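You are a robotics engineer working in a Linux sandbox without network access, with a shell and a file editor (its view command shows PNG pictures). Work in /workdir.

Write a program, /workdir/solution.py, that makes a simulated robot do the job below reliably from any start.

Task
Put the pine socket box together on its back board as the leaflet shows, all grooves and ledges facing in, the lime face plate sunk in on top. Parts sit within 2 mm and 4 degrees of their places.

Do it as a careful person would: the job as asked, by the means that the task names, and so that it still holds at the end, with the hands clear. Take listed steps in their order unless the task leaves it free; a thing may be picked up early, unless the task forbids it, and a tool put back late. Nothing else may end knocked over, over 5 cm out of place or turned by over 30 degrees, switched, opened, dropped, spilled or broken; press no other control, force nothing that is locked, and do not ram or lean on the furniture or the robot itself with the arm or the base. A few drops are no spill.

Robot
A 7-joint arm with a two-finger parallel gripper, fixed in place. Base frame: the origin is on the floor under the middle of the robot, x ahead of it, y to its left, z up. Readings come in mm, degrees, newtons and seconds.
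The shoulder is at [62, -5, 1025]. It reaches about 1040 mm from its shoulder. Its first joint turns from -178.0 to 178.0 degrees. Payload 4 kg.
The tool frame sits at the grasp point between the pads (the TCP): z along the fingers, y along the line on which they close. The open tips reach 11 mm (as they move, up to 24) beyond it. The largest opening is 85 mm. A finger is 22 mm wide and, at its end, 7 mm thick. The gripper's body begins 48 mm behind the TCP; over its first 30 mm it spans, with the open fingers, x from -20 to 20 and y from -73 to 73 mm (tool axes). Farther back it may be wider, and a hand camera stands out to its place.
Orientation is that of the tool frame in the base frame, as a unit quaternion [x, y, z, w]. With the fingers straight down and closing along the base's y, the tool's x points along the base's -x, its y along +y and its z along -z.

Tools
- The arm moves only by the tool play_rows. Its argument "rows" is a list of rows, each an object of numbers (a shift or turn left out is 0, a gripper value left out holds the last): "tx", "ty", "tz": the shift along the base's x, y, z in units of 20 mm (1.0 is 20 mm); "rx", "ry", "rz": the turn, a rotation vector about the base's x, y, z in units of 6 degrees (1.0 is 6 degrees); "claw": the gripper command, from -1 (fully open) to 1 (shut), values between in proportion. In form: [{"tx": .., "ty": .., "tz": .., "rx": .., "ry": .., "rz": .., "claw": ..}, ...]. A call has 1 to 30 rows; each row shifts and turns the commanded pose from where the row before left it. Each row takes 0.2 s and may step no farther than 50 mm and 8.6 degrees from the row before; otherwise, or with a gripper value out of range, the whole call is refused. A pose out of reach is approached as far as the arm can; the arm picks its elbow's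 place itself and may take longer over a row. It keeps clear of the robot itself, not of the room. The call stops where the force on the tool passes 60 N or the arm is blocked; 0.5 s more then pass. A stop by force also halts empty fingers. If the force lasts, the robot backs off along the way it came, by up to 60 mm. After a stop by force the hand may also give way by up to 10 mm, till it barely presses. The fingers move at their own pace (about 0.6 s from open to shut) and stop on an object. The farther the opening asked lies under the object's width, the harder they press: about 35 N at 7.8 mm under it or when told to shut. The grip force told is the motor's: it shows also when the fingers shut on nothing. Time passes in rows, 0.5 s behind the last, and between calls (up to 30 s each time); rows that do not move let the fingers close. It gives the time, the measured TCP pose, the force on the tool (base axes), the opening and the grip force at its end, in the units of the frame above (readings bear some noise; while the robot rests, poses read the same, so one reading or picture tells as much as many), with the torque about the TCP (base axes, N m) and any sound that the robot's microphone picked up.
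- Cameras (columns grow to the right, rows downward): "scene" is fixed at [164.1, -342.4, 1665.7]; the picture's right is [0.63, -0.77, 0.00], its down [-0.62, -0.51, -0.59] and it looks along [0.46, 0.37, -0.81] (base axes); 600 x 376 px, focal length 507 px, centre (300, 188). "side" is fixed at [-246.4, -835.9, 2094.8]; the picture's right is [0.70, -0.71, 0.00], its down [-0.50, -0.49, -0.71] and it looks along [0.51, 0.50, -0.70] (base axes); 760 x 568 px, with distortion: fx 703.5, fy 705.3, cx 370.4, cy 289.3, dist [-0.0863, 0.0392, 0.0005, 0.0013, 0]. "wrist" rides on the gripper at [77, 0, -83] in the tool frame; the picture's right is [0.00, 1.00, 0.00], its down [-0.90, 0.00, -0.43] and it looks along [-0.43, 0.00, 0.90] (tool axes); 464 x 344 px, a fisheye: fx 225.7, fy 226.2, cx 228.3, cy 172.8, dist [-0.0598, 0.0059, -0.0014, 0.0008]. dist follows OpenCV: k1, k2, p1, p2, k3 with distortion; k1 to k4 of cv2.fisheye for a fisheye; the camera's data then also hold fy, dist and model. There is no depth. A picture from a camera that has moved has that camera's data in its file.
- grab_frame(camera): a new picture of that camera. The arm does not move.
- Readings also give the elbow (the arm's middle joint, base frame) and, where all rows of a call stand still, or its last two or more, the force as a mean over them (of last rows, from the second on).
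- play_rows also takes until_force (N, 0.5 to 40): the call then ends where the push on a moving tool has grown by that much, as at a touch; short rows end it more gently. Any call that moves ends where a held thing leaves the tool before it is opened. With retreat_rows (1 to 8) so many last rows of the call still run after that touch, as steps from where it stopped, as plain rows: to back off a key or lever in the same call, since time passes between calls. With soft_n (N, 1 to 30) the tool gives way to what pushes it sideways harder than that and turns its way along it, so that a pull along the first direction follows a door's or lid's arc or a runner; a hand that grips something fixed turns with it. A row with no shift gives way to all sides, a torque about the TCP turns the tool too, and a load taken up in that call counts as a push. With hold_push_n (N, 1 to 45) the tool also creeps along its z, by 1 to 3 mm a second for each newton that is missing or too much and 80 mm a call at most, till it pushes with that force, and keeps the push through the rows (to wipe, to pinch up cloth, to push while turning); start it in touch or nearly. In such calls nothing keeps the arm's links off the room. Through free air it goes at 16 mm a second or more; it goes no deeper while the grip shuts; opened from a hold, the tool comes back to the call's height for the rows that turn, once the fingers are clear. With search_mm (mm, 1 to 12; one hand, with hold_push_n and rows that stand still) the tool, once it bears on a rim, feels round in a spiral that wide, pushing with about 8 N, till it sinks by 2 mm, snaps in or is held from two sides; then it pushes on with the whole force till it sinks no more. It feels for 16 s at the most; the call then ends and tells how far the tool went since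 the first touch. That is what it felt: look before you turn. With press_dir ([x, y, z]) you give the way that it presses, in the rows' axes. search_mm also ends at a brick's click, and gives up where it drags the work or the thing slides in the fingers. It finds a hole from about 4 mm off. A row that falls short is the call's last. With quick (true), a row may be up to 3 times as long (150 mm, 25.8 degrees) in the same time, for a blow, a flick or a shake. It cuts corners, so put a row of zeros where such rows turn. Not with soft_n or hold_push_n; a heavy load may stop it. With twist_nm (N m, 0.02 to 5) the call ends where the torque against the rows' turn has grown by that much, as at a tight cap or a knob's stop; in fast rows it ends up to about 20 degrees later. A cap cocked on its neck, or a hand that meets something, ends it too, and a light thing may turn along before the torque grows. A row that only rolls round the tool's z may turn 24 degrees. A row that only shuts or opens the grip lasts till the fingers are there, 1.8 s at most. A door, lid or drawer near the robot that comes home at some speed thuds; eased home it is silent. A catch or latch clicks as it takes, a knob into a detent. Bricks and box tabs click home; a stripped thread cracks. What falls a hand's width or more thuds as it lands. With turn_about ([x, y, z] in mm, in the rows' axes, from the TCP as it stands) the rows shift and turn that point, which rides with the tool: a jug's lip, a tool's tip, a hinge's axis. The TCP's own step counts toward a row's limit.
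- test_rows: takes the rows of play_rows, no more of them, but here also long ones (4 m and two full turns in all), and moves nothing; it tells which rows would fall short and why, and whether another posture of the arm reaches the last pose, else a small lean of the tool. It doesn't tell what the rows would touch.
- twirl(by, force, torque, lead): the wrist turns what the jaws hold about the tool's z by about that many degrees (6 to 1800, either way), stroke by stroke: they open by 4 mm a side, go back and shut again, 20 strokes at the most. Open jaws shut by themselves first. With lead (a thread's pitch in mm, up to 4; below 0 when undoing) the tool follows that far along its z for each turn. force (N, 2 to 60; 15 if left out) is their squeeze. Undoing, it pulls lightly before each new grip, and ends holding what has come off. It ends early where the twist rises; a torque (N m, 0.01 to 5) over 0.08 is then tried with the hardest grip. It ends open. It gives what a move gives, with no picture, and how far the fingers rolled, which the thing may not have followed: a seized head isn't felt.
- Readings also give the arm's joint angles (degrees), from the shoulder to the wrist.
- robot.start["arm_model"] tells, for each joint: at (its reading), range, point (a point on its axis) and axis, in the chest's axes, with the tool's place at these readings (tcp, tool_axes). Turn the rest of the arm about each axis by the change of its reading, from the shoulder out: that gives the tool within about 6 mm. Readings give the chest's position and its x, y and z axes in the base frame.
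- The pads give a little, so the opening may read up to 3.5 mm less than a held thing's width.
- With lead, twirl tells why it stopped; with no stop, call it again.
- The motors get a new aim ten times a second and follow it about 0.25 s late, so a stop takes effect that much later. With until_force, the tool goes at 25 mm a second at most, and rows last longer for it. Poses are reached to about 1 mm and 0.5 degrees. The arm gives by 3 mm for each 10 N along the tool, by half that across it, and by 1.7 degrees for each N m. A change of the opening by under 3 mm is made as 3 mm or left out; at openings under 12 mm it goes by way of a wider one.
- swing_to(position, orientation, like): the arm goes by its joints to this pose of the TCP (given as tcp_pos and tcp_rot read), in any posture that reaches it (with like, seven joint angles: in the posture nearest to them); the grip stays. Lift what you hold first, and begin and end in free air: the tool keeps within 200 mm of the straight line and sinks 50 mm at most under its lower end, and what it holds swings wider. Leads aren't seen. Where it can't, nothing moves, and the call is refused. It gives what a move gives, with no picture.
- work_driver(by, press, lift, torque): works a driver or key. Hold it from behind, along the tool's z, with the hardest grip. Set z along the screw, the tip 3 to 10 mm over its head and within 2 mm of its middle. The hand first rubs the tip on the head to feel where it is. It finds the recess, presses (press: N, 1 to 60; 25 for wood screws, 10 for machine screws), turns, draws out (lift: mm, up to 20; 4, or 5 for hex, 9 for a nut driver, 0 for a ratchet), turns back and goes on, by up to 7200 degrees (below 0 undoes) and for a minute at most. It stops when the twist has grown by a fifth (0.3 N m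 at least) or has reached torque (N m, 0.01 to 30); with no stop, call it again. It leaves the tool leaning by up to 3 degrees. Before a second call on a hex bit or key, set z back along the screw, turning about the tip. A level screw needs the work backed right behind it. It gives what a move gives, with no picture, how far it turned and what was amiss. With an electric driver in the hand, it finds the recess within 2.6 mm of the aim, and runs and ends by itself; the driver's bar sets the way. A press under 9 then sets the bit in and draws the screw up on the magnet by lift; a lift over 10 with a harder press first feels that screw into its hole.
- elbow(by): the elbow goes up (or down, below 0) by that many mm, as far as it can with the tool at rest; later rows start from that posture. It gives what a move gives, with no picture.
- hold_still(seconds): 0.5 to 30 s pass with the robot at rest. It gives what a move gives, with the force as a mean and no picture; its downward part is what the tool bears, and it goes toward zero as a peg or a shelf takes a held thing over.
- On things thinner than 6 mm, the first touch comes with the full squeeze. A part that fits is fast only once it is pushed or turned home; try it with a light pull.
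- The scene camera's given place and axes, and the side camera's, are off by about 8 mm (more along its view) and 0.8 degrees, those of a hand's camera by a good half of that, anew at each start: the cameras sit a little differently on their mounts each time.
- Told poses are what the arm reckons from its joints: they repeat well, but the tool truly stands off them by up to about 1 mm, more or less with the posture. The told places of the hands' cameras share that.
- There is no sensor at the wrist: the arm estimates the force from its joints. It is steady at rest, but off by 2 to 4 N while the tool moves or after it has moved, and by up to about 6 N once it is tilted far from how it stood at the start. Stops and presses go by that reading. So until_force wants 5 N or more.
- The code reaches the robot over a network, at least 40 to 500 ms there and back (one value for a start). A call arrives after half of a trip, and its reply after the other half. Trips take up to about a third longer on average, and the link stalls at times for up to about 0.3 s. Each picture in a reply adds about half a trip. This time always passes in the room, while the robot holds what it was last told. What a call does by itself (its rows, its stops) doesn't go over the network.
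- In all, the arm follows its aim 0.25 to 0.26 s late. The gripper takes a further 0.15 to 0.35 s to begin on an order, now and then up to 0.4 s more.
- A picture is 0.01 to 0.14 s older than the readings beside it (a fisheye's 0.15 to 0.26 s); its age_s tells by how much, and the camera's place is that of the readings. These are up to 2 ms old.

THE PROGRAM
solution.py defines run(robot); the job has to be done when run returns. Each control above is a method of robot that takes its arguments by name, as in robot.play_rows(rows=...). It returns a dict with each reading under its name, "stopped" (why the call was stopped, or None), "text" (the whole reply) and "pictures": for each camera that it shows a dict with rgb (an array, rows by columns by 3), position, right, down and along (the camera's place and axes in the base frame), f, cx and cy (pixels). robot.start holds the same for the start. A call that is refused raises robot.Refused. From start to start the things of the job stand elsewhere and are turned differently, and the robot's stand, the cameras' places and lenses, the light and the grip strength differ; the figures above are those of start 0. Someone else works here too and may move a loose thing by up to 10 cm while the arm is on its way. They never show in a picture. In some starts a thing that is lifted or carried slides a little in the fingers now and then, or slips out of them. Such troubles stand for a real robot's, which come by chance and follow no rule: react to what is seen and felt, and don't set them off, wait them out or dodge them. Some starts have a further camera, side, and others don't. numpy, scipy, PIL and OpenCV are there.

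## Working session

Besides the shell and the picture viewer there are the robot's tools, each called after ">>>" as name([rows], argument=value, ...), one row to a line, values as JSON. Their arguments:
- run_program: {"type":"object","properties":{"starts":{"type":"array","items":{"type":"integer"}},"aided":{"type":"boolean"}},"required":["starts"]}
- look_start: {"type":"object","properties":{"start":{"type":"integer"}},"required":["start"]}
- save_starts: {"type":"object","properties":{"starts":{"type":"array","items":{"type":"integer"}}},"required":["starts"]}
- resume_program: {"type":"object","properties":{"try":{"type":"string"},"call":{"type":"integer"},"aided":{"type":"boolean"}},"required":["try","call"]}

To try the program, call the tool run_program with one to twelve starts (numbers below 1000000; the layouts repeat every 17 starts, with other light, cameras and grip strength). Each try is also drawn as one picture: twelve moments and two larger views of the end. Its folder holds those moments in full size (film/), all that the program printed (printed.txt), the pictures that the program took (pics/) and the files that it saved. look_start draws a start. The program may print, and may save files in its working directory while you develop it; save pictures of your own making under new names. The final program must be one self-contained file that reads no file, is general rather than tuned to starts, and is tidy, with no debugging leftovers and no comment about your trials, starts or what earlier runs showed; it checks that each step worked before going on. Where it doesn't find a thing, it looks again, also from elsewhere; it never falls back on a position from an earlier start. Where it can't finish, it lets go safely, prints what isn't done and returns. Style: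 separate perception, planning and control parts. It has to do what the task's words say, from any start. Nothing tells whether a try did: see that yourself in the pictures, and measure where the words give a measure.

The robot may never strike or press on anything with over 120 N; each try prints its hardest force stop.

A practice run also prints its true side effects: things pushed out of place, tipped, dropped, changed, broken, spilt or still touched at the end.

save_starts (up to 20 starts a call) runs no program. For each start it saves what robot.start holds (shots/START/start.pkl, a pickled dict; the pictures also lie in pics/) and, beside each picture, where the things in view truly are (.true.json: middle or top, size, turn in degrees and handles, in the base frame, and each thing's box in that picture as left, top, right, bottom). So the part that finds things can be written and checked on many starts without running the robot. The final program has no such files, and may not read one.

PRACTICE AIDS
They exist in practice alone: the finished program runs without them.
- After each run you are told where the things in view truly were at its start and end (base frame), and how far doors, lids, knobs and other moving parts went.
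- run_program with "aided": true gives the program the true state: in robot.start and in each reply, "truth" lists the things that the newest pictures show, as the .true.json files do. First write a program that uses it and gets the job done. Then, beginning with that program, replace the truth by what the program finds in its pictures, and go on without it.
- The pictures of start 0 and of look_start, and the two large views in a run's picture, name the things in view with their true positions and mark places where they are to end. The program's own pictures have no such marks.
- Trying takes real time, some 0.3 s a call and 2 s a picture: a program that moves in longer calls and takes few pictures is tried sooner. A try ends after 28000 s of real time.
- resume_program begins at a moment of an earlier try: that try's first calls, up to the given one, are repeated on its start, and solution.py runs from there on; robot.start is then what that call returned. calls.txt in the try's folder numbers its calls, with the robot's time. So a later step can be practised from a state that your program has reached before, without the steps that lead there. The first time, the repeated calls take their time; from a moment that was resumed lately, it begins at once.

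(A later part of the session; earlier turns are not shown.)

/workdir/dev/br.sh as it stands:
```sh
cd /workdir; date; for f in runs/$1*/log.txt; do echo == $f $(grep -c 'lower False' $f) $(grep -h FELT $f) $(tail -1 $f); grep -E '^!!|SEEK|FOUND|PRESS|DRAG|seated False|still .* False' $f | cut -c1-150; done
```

>>> run_program(starts=[3,41,60,98,11,17,35,48,66,70], aided=true)

```text
start 3: the program ran to its end; ended at 2326 s after 1118 calls; force stops 0; side effects: none; picture: runs/039_start3/film.png
truly, at the start (base frame, mm): dowel middle [518.0, 193.0, 759.0], turned -100.0 degrees; dowel middle [511.0, 153.0, 759.0], turned -100.0 degrees; dowel middle [504.0, 114.0, 759.0], turned -100.0 degrees; dowel middle [497.0, 75.0, 759.0], turned -100.0 degrees; long side middle [618.0, -107.0, 760.0], turned -3.0 degrees; end piece middle [448.0, 215.0, 760.0], turned 170.0 degrees; long side middle [706.0, -168.0, 760.0], turned 177.0 degrees; end piece middle [460.0, -30.0, 760.0], turned 118.0 degrees; lime face plate middle [515.0, 503.0, 754.0], turned -62.0 degrees; clip-in blank middle [550.0, -302.0, 748.0], turned -86.0 degrees; clip-in switch middle [455.0, -302.0, 750.0], turned -93.0 degrees; clip-in switch middle [360.0, -302.0, 750.0], turned -85.0 degrees; dowel block middle [508.0, 134.0, 746.0], turned -100.0 degrees; clip-in switch middle [550.0, -367.0, 750.0], turned -90.0 degrees; back board middle [620.0, 125.0, 749.0], turned -90.0 degrees; clip-in switch middle [455.0, -367.0, 750.0], turned -96.0 degrees
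truly, at the end (base frame, mm): dowel middle [654.0, 66.0, 761.0], turned 14.0 degrees; dowel middle [654.0, 186.0, 761.0], turned 165.0 degrees; dowel middle [588.0, 66.0, 761.0], turned -135.0 degrees; long side middle [654.0, 126.0, 775.0], turned -90.0 degrees; end piece middle [622.0, 33.0, 775.0], turned -90.0 degrees; long side middle [588.0, 125.0, 775.0], turned 90.0 degrees; end piece middle [621.0, 218.0, 775.0], turned 90.0 degrees; lime face plate middle [621.0, 127.0, 794.0], turned -90.0 degrees; back board middle [621.0, 126.0, 749.0], turned -90.0 degrees; dowel block middle [508.0, 133.0, 746.0], turned -100.0 degrees; socket box leaflet middle [740.0, 483.0, 873.0], turned -86.0 degrees; plate rest middle [515.0, 503.0, 746.0], turned -62.0 degrees
Trying again: the dowel has left the fingers.
Trying again: the dowel has left the fingers.
Trying again: the dowel does not go in.
Trying again: the dowel has left the fingers.
Trying again: the arm was stopped: out of reach.

start 41: the program ran to its end; ended at 1264 s after 674 calls; force stops 0; side effects: none; picture: runs/039_start41/film.png
truly, at the start (base frame, mm): dowel middle [501.0, -25.0, 759.0], turned -60.0 degrees; dowel middle [541.0, -94.0, 759.0], turned -60.0 degrees; dowel middle [561.0, -129.0, 759.0], turned -60.0 degrees; long side middle [679.0, -279.0, 760.0], turned -14.0 degrees; end piece middle [617.0, 192.0, 760.0], turned -171.0 degrees; long side middle [580.0, -377.0, 760.0], turned -3.0 degrees; end piece middle [587.0, 64.0, 760.0], turned 147.0 degrees; lime face plate middle [523.0, 260.0, 754.0], turned -78.0 degrees; clip-in switch middle [410.0, -502.0, 750.0], turned -85.0 degrees; clip-in switch middle [505.0, -502.0, 750.0], turned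 -93.0 degrees; clip-in switch middle [410.0, -567.0, 750.0], turned -87.0 degrees; clip-in switch middle [505.0, -567.0, 750.0], turned -96.0 degrees; clip-in blank middle [600.0, -502.0, 748.0], turned -86.0 degrees; dowel block middle [531.0, -77.0, 746.0], turned -60.0 degrees; clip-in switch middle [600.0, -567.0, 750.0], turned -90.0 degrees
truly, at the end (base frame, mm): dowel middle [703.0, -134.0, 761.0], turned 70.0 degrees; dowel middle [637.0, -134.0, 761.0], turned -167.0 degrees; dowel middle [636.0, -14.0, 761.0], turned -45.0 degrees; long side middle [703.0, -74.0, 775.0], turned -90.0 degrees; end piece middle [670.0, 18.0, 775.0], turned 90.0 degrees; long side middle [636.0, -74.0, 775.0], turned 90.0 degrees; end piece middle [670.0, -167.0, 775.0], turned -90.0 degrees; lime face plate middle [670.0, -74.0, 794.0], turned -90.0 degrees; back board middle [670.0, -74.0, 749.0], turned -90.0 degrees; dowel block middle [529.0, -77.0, 746.0], turned -61.0 degrees; socket box leaflet middle [769.0, 275.0, 873.0], turned -92.0 degrees; plate rest middle [523.0, 260.0, 746.0], turned -78.0 degrees
truly, parts that move: brown carton right top flap turns from 90 (shut) to 0 (open) degrees: -0 at the start, -0 to -0 on the way, -0 at the end
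Trying again: the dowel has left the fingers.
Trying again: the dowel has left the fingers.
Trying again: the dowel has left the fingers.

start 60: the program ran to its end; ended at 1222 s after 672 calls; force stops 0; side effects: none; picture: runs/039_start60/film.png
truly, at the start (base frame, mm): dowel middle [580.0, 83.0, 759.0], turned -76.0 degrees; dowel middle [590.0, 45.0, 759.0], turned -76.0 degrees; dowel middle [600.0, 6.0, 759.0], turned -76.0 degrees; dowel middle [610.0, -33.0, 759.0], turned -76.0 degrees; long side middle [703.0, -258.0, 760.0], turned 177.0 degrees; end piece middle [670.0, 95.0, 760.0], turned 32.0 degrees; long side middle [683.0, -352.0, 760.0], turned -26.0 degrees; end piece middle [598.0, 155.0, 760.0], turned 86.0 degrees; lime face plate middle [620.0, 301.0, 754.0], turned -111.0 degrees; dowel block middle [595.0, 25.0, 746.0], turned -76.0 degrees; back board middle [720.0, -75.0, 749.0], turned -90.0 degrees; plate rest middle [620.0, 301.0, 746.0], turned -111.0 degrees
truly, at the end (base frame, mm): dowel middle [754.0, -133.0, 761.0], turned 30.0 degrees; dowel middle [754.0, -13.0, 761.0], turned 153.0 degrees; dowel middle [687.0, -133.0, 761.0], turned -135.0 degrees; dowel middle [687.0, -13.0, 761.0], turned -105.0 degrees; long side middle [687.0, -73.0, 775.0], turned 90.0 degrees; end piece middle [721.0, -165.0, 775.0], turned -90.0 degrees; long side middle [754.0, -73.0, 775.0], turned -90.0 degrees; end piece middle [722.0, 19.0, 775.0], turned 90.0 degrees; lime face plate middle [721.0, -74.0, 794.0], turned -90.0 degrees; back board middle [721.0, -74.0, 749.0], turned -90.0 degrees; dowel block middle [595.0, 24.0, 746.0], turned -76.0 degrees; socket box leaflet middle [823.0, 284.0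, 873.0], turned -86.0 degrees; plate rest middle [620.0, 301.0, 746.0], turned -111.0 degrees
truly, parts that move: brown carton right top flap turns from 90 (shut) to 0 (open) degrees: -0 at the start, -0 to -0 on the way, -0 at the end
Trying again: the dowel has left the fingers.
Trying again: the dowel has left the fingers.

start 98: the program ran to its end; ended at 1124 s after 624 calls; force stops 0; side effects: none; picture: runs/039_start98/film.png
truly, at the start (base frame, mm): long side middle [774.0, -290.0, 760.0], turned 174.0 degrees; end piece middle [630.0, 44.0, 760.0], turned 176.0 degrees; long side middle [629.0, -392.0, 760.0], turned -28.0 degrees; end piece middle [556.0, 80.0, 760.0], turned -85.0 degrees; lime face plate middle [602.0, 262.0, 754.0], turned -70.0 degrees; clip-in switch middle [460.0, -502.0, 750.0], turned -85.0 degrees; clip-in switch middle [460.0, -567.0, 750.0], turned -87.0 degrees; clip-in switch middle [555.0, -502.0, 750.0], turned -93.0 degrees; clip-in switch middle [555.0, -567.0, 750.0], turned -96.0 degrees; dowel block middle [566.0, -85.0, 746.0], turned -107.0 degrees
truly, at the end (base frame, mm): long side middle [753.0, -75.0, 775.0], turned -91.0 degrees; end piece middle [720.0, 18.0, 775.0], turned 90.0 degrees; long side middle [686.0, -75.0, 775.0], turned 90.0 degrees; end piece middle [719.0, -167.0, 775.0], turned -90.0 degrees; lime face plate middle [719.0, -75.0, 794.0], turned -91.0 degrees; back board middle [719.0, -76.0, 749.0], turned -90.0 degrees; dowel block middle [565.0, -83.0, 746.0], turned -107.0 degrees; socket box leaflet middle [818.0, 285.0, 873.0], turned -95.0 degrees; plate rest middle [602.0, 262.0, 746.0], turned -70.0 degrees
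truly, parts that move: brown carton right top flap turns from 90 (shut) to 0 (open) degrees: -0 at the start, -0 to -0 on the way, -0 at the end
Trying again: the dowel has left the fingers.
Trying again: the dowel has left the fingers.

start 11: the program ran to its end; ended at 1496 s after 826 calls; force stops 0; side effects: none; picture: runs/039_start11/film.png
truly, at the start (base frame, mm): dowel middle [431.0, 13.0, 759.0], turned -76.0 degrees; dowel middle [440.0, -25.0, 759.0], turned -76.0 degrees; dowel middle [450.0, -64.0, 759.0], turned -76.0 degrees; dowel middle [460.0, -103.0, 759.0], turned -76.0 degrees; long side middle [482.0, -356.0, 760.0], turned 168.0 degrees; end piece middle [422.0, 155.0, 760.0], turned 15.0 degrees; long side middle [534.0, -261.0, 760.0], turned 156.0 degrees; end piece middle [380.0, 68.0, 760.0], turned -169.0 degrees; lime face plate middle [421.0, 328.0, 754.0], turned -102.0 degrees; back board middle [570.0, -75.0, 749.0], turned -90.0 degrees; dowel block middle [445.0, -45.0, 746.0], turned -76.0 degrees; clip-in blank middle [500.0, -502.0, 748.0], turned -86.0 degrees; clip-in switch middle [405.0, -502.0, 750.0], turned -93.0 degrees; clip-in switch middle [310.0, -502.0, 750.0], turned -85.0 degrees
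truly, at the end (base frame, mm): dowel middle [603.0, -133.0, 761.0], turned 16.0 degrees; dowel middle [602.0, -13.0, 761.0], turned 165.0 degrees; dowel middle [536.0, -134.0, 761.0], turned -45.0 degrees; dowel middle [536.0, -14.0, 761.0], turned 75.0 degrees; long side middle [536.0, -74.0, 775.0], turned 90.0 degrees; end piece middle [569.0, 19.0, 775.0], turned 90.0 degrees; long side middle [603.0, -73.0, 775.0], turned -90.0 degrees; end piece middle [570.0, -166.0, 775.0], turned -90.0 degrees; lime face plate middle [569.0, -74.0, 794.0], turned -90.0 degrees; back board middle [569.0, -74.0, 749.0], turned -90.0 degrees; dowel block middle [444.0, -44.0, 746.0], turned -76.0 degrees; socket box leaflet middle [655.0, 289.0, 873.0], turned -92.0 degrees
truly, parts that move: brown carton right top flap turns from 90 (shut) to 0 (open) degrees: -0 at the start, -0 to -0 on the way, -0 at the end
Trying again: the dowel has left the fingers.
Trying again: the dowel has left the fingers.
Trying again: the dowel has left the fingers.
Trying again: the dowel has left the fingers.
Trying again: the long side has left the fingers.
Trying again: the long side has left the fingers.
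Trying again: the long side has left the fingers.

start 17: the program ran to its end; ended at 1592 s after 754 calls; force stops 0; side effects: none; picture: runs/039_start17/film.png
truly, at the start (base frame, mm): dowel middle [510.0, 25.0, 759.0], turned -95.0 degrees; dowel middle [507.0, -15.0, 759.0], turned -95.0 degrees; dowel middle [504.0, -54.0, 759.0], turned -95.0 degrees; dowel middle [501.0, -94.0, 759.0], turned -95.0 degrees; long side middle [597.0, -189.0, 760.0], turned 166.0 degrees; end piece middle [495.0, 217.0, 760.0], turned 52.0 degrees; long side middle [692.0, -267.0, 760.0], turned 7.0 degrees; end piece middle [647.0, 363.0, 760.0], turned -159.0 degrees; lime face plate middle [580.0, 345.0, 754.0], turned -90.0 degrees; clip-in switch middle [410.0, -452.0, 750.0], turned -85.0 degrees; clip-in switch middle [505.0, -452.0, 750.0], turned -93.0 degrees; clip-in switch middle [410.0, -517.0, 750.0], turned -87.0 degrees; clip-in switch middle [505.0, -517.0, 750.0], turned -96.0 degrees; clip-in blank middle [600.0, -452.0, 748.0], turned -86.0 degrees; clip-in switch middle [600.0, -517.0, 750.0], turned -90.0 degrees; dowel block middle [506.0, -35.0, 746.0], turned -95.0 degrees
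truly, at the end (base frame, mm): dowel middle [703.0, -85.0, 761.0], turned -15.0 degrees; dowel middle [703.0, 35.0, 761.0], turned 165.0 degrees; dowel middle [637.0, -85.0, 761.0], turned -44.0 degrees; dowel middle [637.0, 35.0, 761.0], turned -105.0 degrees; long side middle [637.0, -24.0, 775.0], turned 90.0 degrees; end piece middle [671.0, 68.0, 775.0], turned 89.0 degrees; long side middle [704.0, -25.0, 775.0], turned -90.0 degrees; end piece middle [670.0, -117.0, 775.0], turned -90.0 degrees; lime face plate middle [671.0, -25.0, 794.0], turned -90.0 degrees; back board middle [670.0, -25.0, 749.0], turned -90.0 degrees; dowel block middle [505.0, -35.0, 746.0], turned -95.0 degrees; socket box leaflet middle [781.0, 335.0, 873.0], turned -90.0 degrees; plate rest middle [580.0, 345.0, 746.0], turned -90.0 degrees
truly, parts that move: brown carton right top flap turns from 90 (shut) to 0 (open) degrees: -0 at the start, -0 to -0 on the way, -0 at the end
Trying again: the dowel has left the fingers.
Trying again: the dowel has left the fingers.
Trying again: the dowel has left the fingers.
Trying again: the dowel has left the fingers.

start 35: the program ran to its end; ended at 1977 s after 1010 calls; force stops 0; side effects: none; picture: runs/039_start35/film.png
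truly, at the start (base frame, mm): dowel middle [453.0, 77.0, 759.0], turned -92.0 degrees; dowel middle [451.0, 37.0, 759.0], turned -92.0 degrees; dowel middle [450.0, -3.0, 759.0], turned -92.0 degrees; dowel middle [448.0, -43.0, 759.0], turned -92.0 degrees; long side middle [593.0, -225.0, 760.0], turned 12.0 degrees; end piece middle [393.0, 166.0, 760.0], turned 29.0 degrees; long side middle [567.0, -342.0, 760.0], turned 146.0 degrees; end piece middle [388.0, -84.0, 760.0], turned 163.0 degrees; lime face plate middle [434.0, 366.0, 754.0], turned -90.0 degrees; clip-in blank middle [500.0, -452.0, 748.0], turned -86.0 degrees; clip-in switch middle [405.0, -452.0, 750.0], turned -93.0 degrees; clip-in switch middle [310.0, -452.0, 750.0], turned -85.0 degrees; clip-in switch middle [500.0, -517.0, 750.0], turned -90.0 degrees; clip-in switch middle [405.0, -517.0, 750.0], turned -96.0 degrees; clip-in switch middle [310.0, -517.0, 750.0], turned -87.0 degrees; back board middle [570.0, -25.0, 749.0], turned -90.0 degrees
truly, at the end (base frame, mm): dowel middle [604.0, -84.0, 761.0], turned 15.0 degrees; dowel middle [603.0, 36.0, 761.0], turned 135.0 degrees; dowel middle [537.0, -84.0, 761.0], turned -165.0 degrees; dowel middle [537.0, 36.0, 761.0], turned 74.0 degrees; long side middle [537.0, -24.0, 775.0], turned 90.0 degrees; end piece middle [570.0, -116.0, 775.0], turned -91.0 degrees; long side middle [604.0, -24.0, 775.0], turned -90.0 degrees; end piece middle [570.0, 68.0, 775.0], turned 90.0 degrees; lime face plate middle [570.0, -24.0, 794.0], turned -90.0 degrees; back board middle [570.0, -24.0, 749.0], turned -90.0 degrees; dowel block middle [452.0, 14.0, 746.0], turned -91.0 degrees; socket box leaflet middle [681.0, 335.0, 873.0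], turned -90.0 degrees
truly, parts that move: brown carton right top flap turns from 90 (shut) to 0 (open) degrees: -0 at the start, -0 to -0 on the way, -0 at the end
Trying again: the dowel has left the fingers.
Trying again: the dowel has left the fingers.
Trying again: the dowel has left the fingers.
Trying again: the dowel has slid in the fingers.
Trying again: the fingers missed the dowel.
Trying again: the fingers missed the dowel.

start 48: the program ran to its end; ended at 1012 s after 585 calls; force stops 0; side effects: none; picture: runs/039_start48/film.png
truly, at the start (base frame, mm): dowel middle [497.0, 49.0, 759.0], turned -100.0 degrees; dowel middle [490.0, 10.0, 759.0], turned -100.0 degrees; dowel middle [483.0, -29.0, 759.0], turned -100.0 degrees; dowel middle [476.0, -69.0, 759.0], turned -100.0 degrees; long side middle [532.0, -188.0, 760.0], turned -18.0 degrees; end piece middle [446.0, 351.0, 760.0], turned -139.0 degrees; long side middle [574.0, -298.0, 760.0], turned -27.0 degrees; end piece middle [450.0, 130.0, 760.0], turned -24.0 degrees; lime face plate middle [547.0, 332.0, 754.0], turned -73.0 degrees; clip-in switch middle [455.0, -402.0, 750.0], turned -93.0 degrees; clip-in blank middle [550.0, -402.0, 748.0], turned -86.0 degrees; clip-in switch middle [360.0, -402.0, 750.0], turned -85.0 degrees; clip-in switch middle [455.0, -467.0, 750.0], turned -96.0 degrees; dowel block middle [486.0, -10.0, 746.0], turned -100.0 degrees; clip-in switch middle [550.0, -467.0, 750.0], turned -90.0 degrees; clip-in switch middle [360.0, -467.0, 750.0], turned -87.0 degrees
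truly, at the end (base frame, mm): dowel middle [654.0, -35.0, 761.0], turned 15.0 degrees; dowel middle [654.0, 86.0, 761.0], turned 165.0 degrees; dowel middle [588.0, -35.0, 761.0], turned -15.0 degrees; dowel middle [588.0, 86.0, 761.0], turned -159.0 degrees; long side middle [588.0, 26.0, 775.0], turned 90.0 degrees; end piece middle [622.0, -67.0, 775.0], turned -90.0 degrees; long side middle [655.0, 26.0, 775.0], turned -90.0 degrees; end piece middle [621.0, 118.0, 775.0], turned 90.0 degrees; lime face plate middle [621.0, 25.0, 794.0], turned -90.0 degrees; back board middle [621.0, 26.0, 749.0], turned -90.0 degrees; dowel block middle [485.0, -10.0, 746.0], turned -100.0 degrees; plate rest middle [547.0, 332.0, 746.0], turned -73.0 degrees; socket box leaflet middle [731.0, 385.0, 873.0], turned -90.0 degrees
truly, parts that move: brown carton right top flap turns from 90 (shut) to 0 (open) degrees: -0 at the start, -0 to -0 on the way, -0 at the end
Trying again: the dowel has left the fingers.
Trying again: the dowel has left the fingers.

start 66: the program ran to its end; ended at 1249 s after 718 calls; force stops 0; side effects: none; picture: runs/039_start66/film.png
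truly, at the start (base frame, mm): dowel middle [481.0, -125.0, 759.0], turned -74.0 degrees; dowel middle [492.0, -164.0, 759.0], turned -74.0 degrees; dowel middle [503.0, -202.0, 759.0], turned -74.0 degrees; dowel middle [514.0, -241.0, 759.0], turned -74.0 degrees; long side middle [669.0, -329.0, 760.0], turned -5.0 degrees; end piece middle [502.0, 79.0, 760.0], turned -8.0 degrees; long side middle [517.0, -409.0, 760.0], turned -20.0 degrees; end piece middle [463.0, 170.0, 760.0], turned -59.0 degrees; lime face plate middle [545.0, 270.0, 754.0], turned -92.0 degrees; clip-in switch middle [360.0, -552.0, 750.0], turned -85.0 degrees; clip-in switch middle [455.0, -552.0, 750.0], turned -93.0 degrees; clip-in switch middle [360.0, -617.0, 750.0], turned -87.0 degrees; clip-in switch middle [455.0, -617.0, 750.0], turned -96.0 degrees; clip-in blank middle [550.0, -552.0, 748.0], turned -86.0 degrees; dowel block middle [497.0, -183.0, 746.0], turned -74.0 degrees; clip-in switch middle [550.0, -617.0, 750.0], turned -90.0 degrees
truly, at the end (base frame, mm): dowel middle [653.0, -186.0, 761.0], turned 75.0 degrees; dowel middle [655.0, -66.0, 761.0], turned 164.0 degrees; dowel middle [588.0, -186.0, 761.0], turned 135.0 degrees; dowel middle [588.0, -66.0, 761.0], turned -165.0 degrees; long side middle [654.0, -126.0, 775.0], turned -91.0 degrees; end piece middle [622.0, -34.0, 775.0], turned 89.0 degrees; long side middle [588.0, -126.0, 775.0], turned 90.0 degrees; end piece middle [621.0, -218.0, 775.0], turned -91.0 degrees; lime face plate middle [621.0, -126.0, 794.0], turned 89.0 degrees; back board middle [621.0, -126.0, 749.0], turned -90.0 degrees; dowel block middle [499.0, -185.0, 746.0], turned -73.0 degrees; socket box leaflet middle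 [710.0, 231.0, 873.0], turned -94.0 degrees; plate rest middle [545.0, 270.0, 746.0], turned -92.0 degrees
truly, parts that move: brown carton right top flap turns from 90 (shut) to 0 (open) degrees: -0 at the start, -0 to -0 on the way, -0 at the end
Trying again: the dowel has left the fingers.
Trying again: the dowel has left the fingers.

start 70: the program ran to its end; ended at 1055 s after 565 calls; force stops 0; side effects: none; picture: runs/039_start70/film.png
truly, at the start (base frame, mm): dowel middle [542.0, 108.0, 759.0], turned -74.0 degrees; dowel middle [553.0, 70.0, 759.0], turned -74.0 degrees; dowel middle [563.0, 31.0, 759.0], turned -74.0 degrees; dowel middle [574.0, -7.0, 759.0], turned -74.0 degrees; long side middle [714.0, -152.0, 760.0], turned -166.0 degrees; end piece middle [568.0, 185.0, 760.0], turned -106.0 degrees; long side middle [692.0, -288.0, 760.0], turned 172.0 degrees; end piece middle [699.0, 374.0, 760.0], turned 4.0 degrees; lime face plate middle [572.0, 335.0, 754.0], turned -88.0 degrees; plate rest middle [572.0, 335.0, 746.0], turned -88.0 degrees; dowel block middle [558.0, 50.0, 746.0], turned -74.0 degrees
truly, at the end (base frame, mm): dowel middle [754.0, -37.0, 761.0], turned 75.0 degrees; dowel middle [754.0, 84.0, 761.0], turned 135.0 degrees; dowel middle [688.0, -36.0, 761.0], turned -75.0 degrees; dowel middle [688.0, 84.0, 761.0], turned -165.0 degrees; long side middle [688.0, 23.0, 775.0], turned 90.0 degrees; end piece middle [721.0, 115.0, 775.0], turned 90.0 degrees; long side middle [755.0, 23.0, 775.0], turned -90.0 degrees; end piece middle [722.0, -69.0, 775.0], turned -90.0 degrees; lime face plate middle [721.0, 23.0, 794.0], turned -90.0 degrees; back board middle [721.0,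 24.0, 749.0], turned -90.0 degrees; dowel block middle [559.0, 44.0, 746.0], turned -74.0 degrees; plate rest middle [572.0, 335.0, 746.0], turned -88.0 degrees; socket box leaflet middle [831.0, 385.0, 873.0], turned -90.0 degrees
Trying again: the dowel has left the fingers.
Trying again: the dowel has left the fingers.
```

```bash
cd /workdir && cp -r src src_039 && cat src/*.py > solution.py && wc solution.py && awk 'length>120' solution.py | head && python3 -m pyflakes solution.py 2>/dev/null; python3 -c "import ast;ast.parse(open('solution.py').read())" && sh dev/br.sh 039 | head -150
```

```text
  2207  13295 108673 solution.py
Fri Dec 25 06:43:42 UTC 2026
== runs/039_start11/log.txt 6 FELT 754.35 seen 753.85 END calls 826 views 155 t=1496 real 1418 cpu 354 elb 48 q3 54
!! CHAOS slipback dowel h 8.9 [-0.94  0.31 11.97  9.59] gap 0.0
!! Setback #84 v18 t=178 the dowel has left the fingers
  SEEK dowel #85 v18
  FOUND [ 461.71 -103.65  758.83  170.5   -14.36    0.  ] | true-mine [ 0.29 -0.35  0.17] yaw 97.5 tilt 13
!! Setback #124 v25 t=253 the dowel has left the fingers
  SEEK dowel #125 v25
  FOUND [489.14   8.67 742.35  88.55  90.     0.  ] | true-mine [-0.14  0.33  0.65] yaw 89.4 tilt 90
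!! CHAOS slipback dowel h 4.5 [-0.51 -0.38 -0.63 -5.77] gap 0.0
!! Setback #218 v42 t=435 the dowel has left the fingers
  SEEK dowel #219 v42
  FOUND [448.49 -63.37 759.02 103.44   0.67   1.09] | true-mine [ 0.51  0.37 -0.02] yaw 179.6 tilt 0
!! CHAOS dowel in insert gap 5.6
!! Setback #329 v59 t=608 the dowel has left the fingers
  SEEK dowel #330 v59
  FOUND [602.08 -13.62 760.99  90.85  -0.06  -0.04] | true-mine [-0.08 -0.38  0.01] yaw 74.2 tilt 0
  PRESS [-0.39 -0.09  0.59  0.02 -0.04  0.02]
!! Setback #431 v78 t=796 the long side has left the fingers
  SEEK long side #432 v78
  FOUND [ 533.71 -263.42  759.35  154.87    0.     -0.  ] | true-mine [-0.71  0.42  0.65] yaw 0.1 tilt 0
!! CHAOS skew long side -60
  seated False v91 [-2.04 -0.1   3.5   1.75  1.75 -0.4 ] 0.54/747 0.66/748 0.56/689 | true-mine [-1.18  2.75 13.6 ] yaw -0.6 tilt 7
  seated False v93 [-2.51 -0.08  7.1   1.7  -1.37 -0.44] 0.59/1412 0.84/1446 0.51/1258 | true-mine [-1.09  2.86 13.6 ] yaw -0.6 tilt 7
!! UNSEATED ['long side']
  SEEK long side #509 v94
  FOUND [602.06 -72.71 788.2  -90.15  -6.15   0.63] | true-mine [-0.06  0.71 -0.2 ] yaw 0.1 tilt 7
  PRESS [-2.15 -0.98 13.8  -0.75 -6.09  0.54]
!! Setback #556 v103 t=1043 the long side has left the fingers
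  SEEK long side #557 v103
  FOUND [ 480.88 -336.35  759.35  159.07    0.      0.  ] | true-mine [0.12 0.35 0.65] yaw -0.1 tilt 0
!! Setback #598 v111 t=1132 the long side has left the fingers
  SEEK long side #599 v111
  FOUND [ 482.74 -334.97  759.35  158.94    0.     -0.  ] | true-mine [-0.74 -0.03  0.65] yaw 0.1 tilt 0
!! CHAOS skew long side -60
!! blind
== runs/039_start17/log.txt 4 FELT 754.75 seen 755.51 END calls 754 views 142 t=1592 real 1301 cpu 258 elb 33 q3 64
!! CHAOS slipback dowel h 7.8 [0.53 0.62 0.25 6.7 ] gap 0.0
!! Setback #86 v18 t=221 the dowel has left the fingers
  SEEK dowel #87 v18
  FOUND [500.65 -94.51 759.76  85.66  -0.12  -0.91] | true-mine [ 0.35 -0.49 -0.76] yaw -171.7 tilt 0
!! Setback #118 v24 t=300 the dowel has left the fingers
  SEEK dowel #119 v24
  FOUND [528.01 -84.73 754.75 113.82   0.     0.  ] | true-mine [-0.01 -0.27  0.25] yaw 156.2 tilt 0
!! CHAOS slipback dowel h 9.0 [0.25 0.68 5.38 0.7 ] gap 0.0
!! Setback #189 v36 t=435 the dowel has left the fingers
  SEEK dowel #190 v36
  FOUND [503.88 -54.82 759.27 -94.46   0.23  -0.3 ] | true-mine [ 0.12 -0.18 -0.27] yaw -0.5 tilt 0
!! CHAOS dowel in gauge gap 0.0
!! Setback #311 v55 t=673 the dowel has left the fingers
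  SEEK dowel #312 v55
  FOUND [ 520.42   21.9   766.78 -120.17    0.      0.  ] | true-mine [0.58 0.1  0.22] yaw 31.2 tilt 0
!! CHAOS skew long side 60
!! blind
!! CHAOS skew long side -60
!! blind
  seated False v84 [ 0.11 -0.35  0.   -1.43 -4.23 -0.55] 0.57/672 0.64/747 0.59/660 | true-mine [ 2.12  2.24 13.21] yaw 0.1 tilt 7
  seated False v86 [-1.33  0.49 -1.9  -0.05 -2.99 -0.66] 0.46/1334 0.75/1441 0.45/1232 | true-mine [ 2.09  2.19 13.2 ] yaw 0.1 tilt 7
!! UNSEATED ['long side']
  SEEK long side #482 v87
  FOUND [704.33 -22.63 788.46 -90.34  -6.87   0.27] | true-mine [ 0.67 -0.37 -0.46] yaw 0.3 tilt 7
!! CAUGHT True 2.0 [ 0.46  2.2  14.31 -0.03  4.5   0.2 ]
  seated False v132 [-1.42 -0.8   2.42  0.74  0.85  0.39] 0.81/300 0.80/299 0.48/238 | true-mine [-0.1  -0.12  0.33] yaw -0.0 tilt 0
== runs/039_start3/log.txt 29 FELT 754.75 seen 754.46 END calls 1118 views 198 t=2325 real 1613 cpu 394 elb 48 q3 74
!! CHAOS slipback dowel h 5.7 [-0.49 -0.71 -7.42 -7.04] gap 0.0
!! Setback #85 v18 t=205 the dowel has left the fingers
  SEEK dowel #86 v18
  FOUND [496.04  75.39 759.43 -58.11 -13.75   0.  ] | true-mine [-0.04  0.61 -0.43] yaw -43.9 tilt 12
!! CHAOS slipback dowel h 6.0 [ 0.24  0.57 10.72  9.68] gap 0.0
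!! Setback #239 v40 t=486 the dowel has left the fingers
  SEEK dowel #240 v40
  FOUND [504.93 113.62 759.37  80.33   1.93  -0.57] | true-mine [ 0.07  0.38 -0.37] yaw 168.7 tilt 0
!! Setback #437 v66 t=847 the dowel does not go in
!! Setback #473 v71 t=907 the dowel has left the fingers
  SEEK dowel #474 v71
  FOUND [631.22 301.43 800.5  174.94 -29.62   0.  ] | true-mine [ -43.22 -116.43  -39.5 ] yaw 80.1 tilt 0
!! Setback #560 v92 t=1153 the arm was stopped: out of reach
  SEEK dowel #566 v93
  FOUND [629.88 119.78 757.98 178.01 -90.     0.  ] | true-mine [-0.88  1.22  0.02] yaw 88.0 tilt 90
!! CHAOS skew long side -60
!! CHAOS skew long side -60
!! blind
== runs/039_start35/log.txt 20 FELT 754.50 seen 753.65 END calls 1010 views 174 t=1977 real 1450 cpu 298 elb 46 q3 56
!! CHAOS slipback dowel h 11.2 [ 0.75 -0.55 -0.5   4.23] gap 0.0
!! Setback #87 v18 t=208 the dowel has left the fingers
  SEEK dowel #88 v18
  FOUND [448.21 -43.27 758.79  87.83  -0.46   0.68] | true-mine [-0.21  0.27  0.21] yaw -179.8 tilt 0
!! Setback #186 v32 t=395 the dowel has left the fingers
  SEEK dowel #187 v32
  FOUND [481.87  98.63 742.5   67.03  90.     0.  ] | true-mine [0.13 0.37 0.5 ] yaw -90.0 tilt 90
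!! CHAOS slipback dowel h 3.2 [ 0.51  0.38 -8.12 -0.47] gap 0.0
!! Setback #283 v49 t=611 the dowel has left the fingers
  SEEK dowel #284 v49
  FOUND [451.33  -3.84 758.64  88.42   0.4    0.65] | true-mine [ 0.67 -0.16  0.36] yaw 179.6 tilt 0
!! Setback #458 v73 t=933 the dowel has slid in the fingers
!! Setback #486 v77 t=977 the fingers missed the dowel
!! Setback #500 v79 t=998 the fingers missed the dowel
  SEEK dowel #501 v79
  FOUND [ 478.13  179.64  742.5  -118.56  -90.      0.  ] | true-mine [0.87 0.36 0.5 ] yaw 89.6 tilt 90
!! CHAOS skew long side 60
!! blind
  seated False v112 [ 3.96  0.61  2.96  0.15  0.39 -0.04] 0.59/742 0.58/732 0.48/713 | true-mine [-2.   -4.05 13.48] yaw 1.7 tilt 7
  seated False v114 [ 3.51 -1.06  8.32  1.29  3.14  1.05] 0.63/1362 0.64/1353 0.47/1330 | true-mine [-1.96 -4.04 13.49] yaw 1.7 tilt 7
!! UNSEATED ['long side']
  SEEK long side #714 v115
  FOUND [600.95 -28.26 788.23 -88.09   7.04   0.32] | true-mine [ 0.05  0.26 -0.23] yaw 0.1 tilt 7
!! CHAOS skew long side -60
== runs/039_start41/log.txt 9 FELT 754.20 seen 753.63 END calls 674 views 120 t=1264 real 1130 cpu 203 elb 32 q3 62
!! CHAOS slipback dowel h 6.9 [-0.82  0.19  6.78  8.82] gap 0.0
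!! Setback #86 v18 t=198 the dowel has left the fingers
  SEEK dowel #87 v18
  FOUND [ 559.9  -127.33  759.12   92.93   12.54    0.  ] | true-mine [ 1.1   0.33 -0.12] yaw -158.9 tilt 10
!! CHAOS slipback dowel h 6.6 [ 0.18 -0.5   3.46  9.66] gap 0.0
!! Setback #186 v33 t=370 the dowel has left the fingers
  SEEK dowel #187 v33
  FOUND [538.59 -94.73 758.99 119.78   1.36   0.5 ] | true-mine [0.41 0.73 0.01] yaw -176.8 tilt 0
!! Setback #219 v39 t=440 the dowel has left the fingers
  SEEK dowel #220 v39
  FOUND [551.17 -94.17 766.22 176.15   0.     0.  ] | true-mine [0.83 0.17 0.78] yaw 155.8 tilt 0
!! CHAOS skew long side -60
!! blind
!! CAUGHT True 3.5 [-0.23 -1.09 15.13 -0.21  4.8  -0.37]
!! CAUGHT True 1.8 [-0.46 -0.99 13.48 -0.61  4.81 -0.44]
!! CHAOS skew long side 60
== runs/039_start48/log.txt 5 FELT 754.60 seen 745.21 END calls 585 views 106 t=1012 real 1006 cpu 172 elb 26 q3 56
!! CHAOS slipback dowel h 5.0 [ 0.87 -0.7  -4.32  0.75] gap 0.0
!! Setback #87 v18 t=190 the dowel has left the fingers
  SEEK dowel #88 v18
  FOUND [476.4  -69.63 758.85  80.3    0.6   -0.85] | true-mine [-0.4  -0.37  0.15] yaw 178.7 tilt 0
!! CHAOS slipback dowel h 6.7 [-0.85 -0.28  7.16 -5.16] gap 0.0
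!! Setback #157 v30 t=303 the dowel has left the fingers
  SEEK dowel #158 v30
  FOUND [ 482.56  -29.53  758.94 -100.2    -2.51   -0.49] | true-mine [0.44 0.53 0.06] yaw 4.2 tilt 0
!! CHAOS skew long side 60
!! CAUGHT True 0.9 [-0.3  -0.3  16.8   0.02  2.62  0.33]
!! CHAOS skew long side -60
!! CAUGHT True 1.6 [ 0.14  0.93 16.1  -0.12 -3.34 -0.31]
== runs/039_start60/log.txt 4 FELT 754.55 seen 754.52 END calls 672 views 128 t=1222 real 1143 cpu 211 elb 18 q3 45
!! CHAOS slipback dowel h 8.9 [-0.94  0.31 11.97  9.59] gap 0.0
!! Setback #83 v18 t=188 the dowel has left the fingers
  SEEK dowel #84 v18
  FOUND [612.56 -34.33 758.83 178.42 -12.86   0.  ] | true-mine [-0.56  0.33  0.17] yaw 89.6 tilt 13
!! CHAOS slipback dowel h 9.7 [-0.67 -0.51 -4.59 -0.63] gap 0.0
!! Setback #156 v30 t=313 the dowel has left the fingers
  SEEK dowel #157 v30
  FOUND [600.73   7.07 759.43 -90.64 -13.44   0.  ] | true-mine [-0.73  0.93 -0.43] yaw -0.4 tilt 11
!! CHAOS dowel in release gap 6.0
!! CHAOS skew long side -60
!! blind
  seated False v62 [-3.1   0.98 -2.37 -1.82 -2.03 -0.06] 0.59/632 0.58/753 0.54/663 | true-mine [-2.74 -3.55 13.45] yaw 0.1 tilt 9
```

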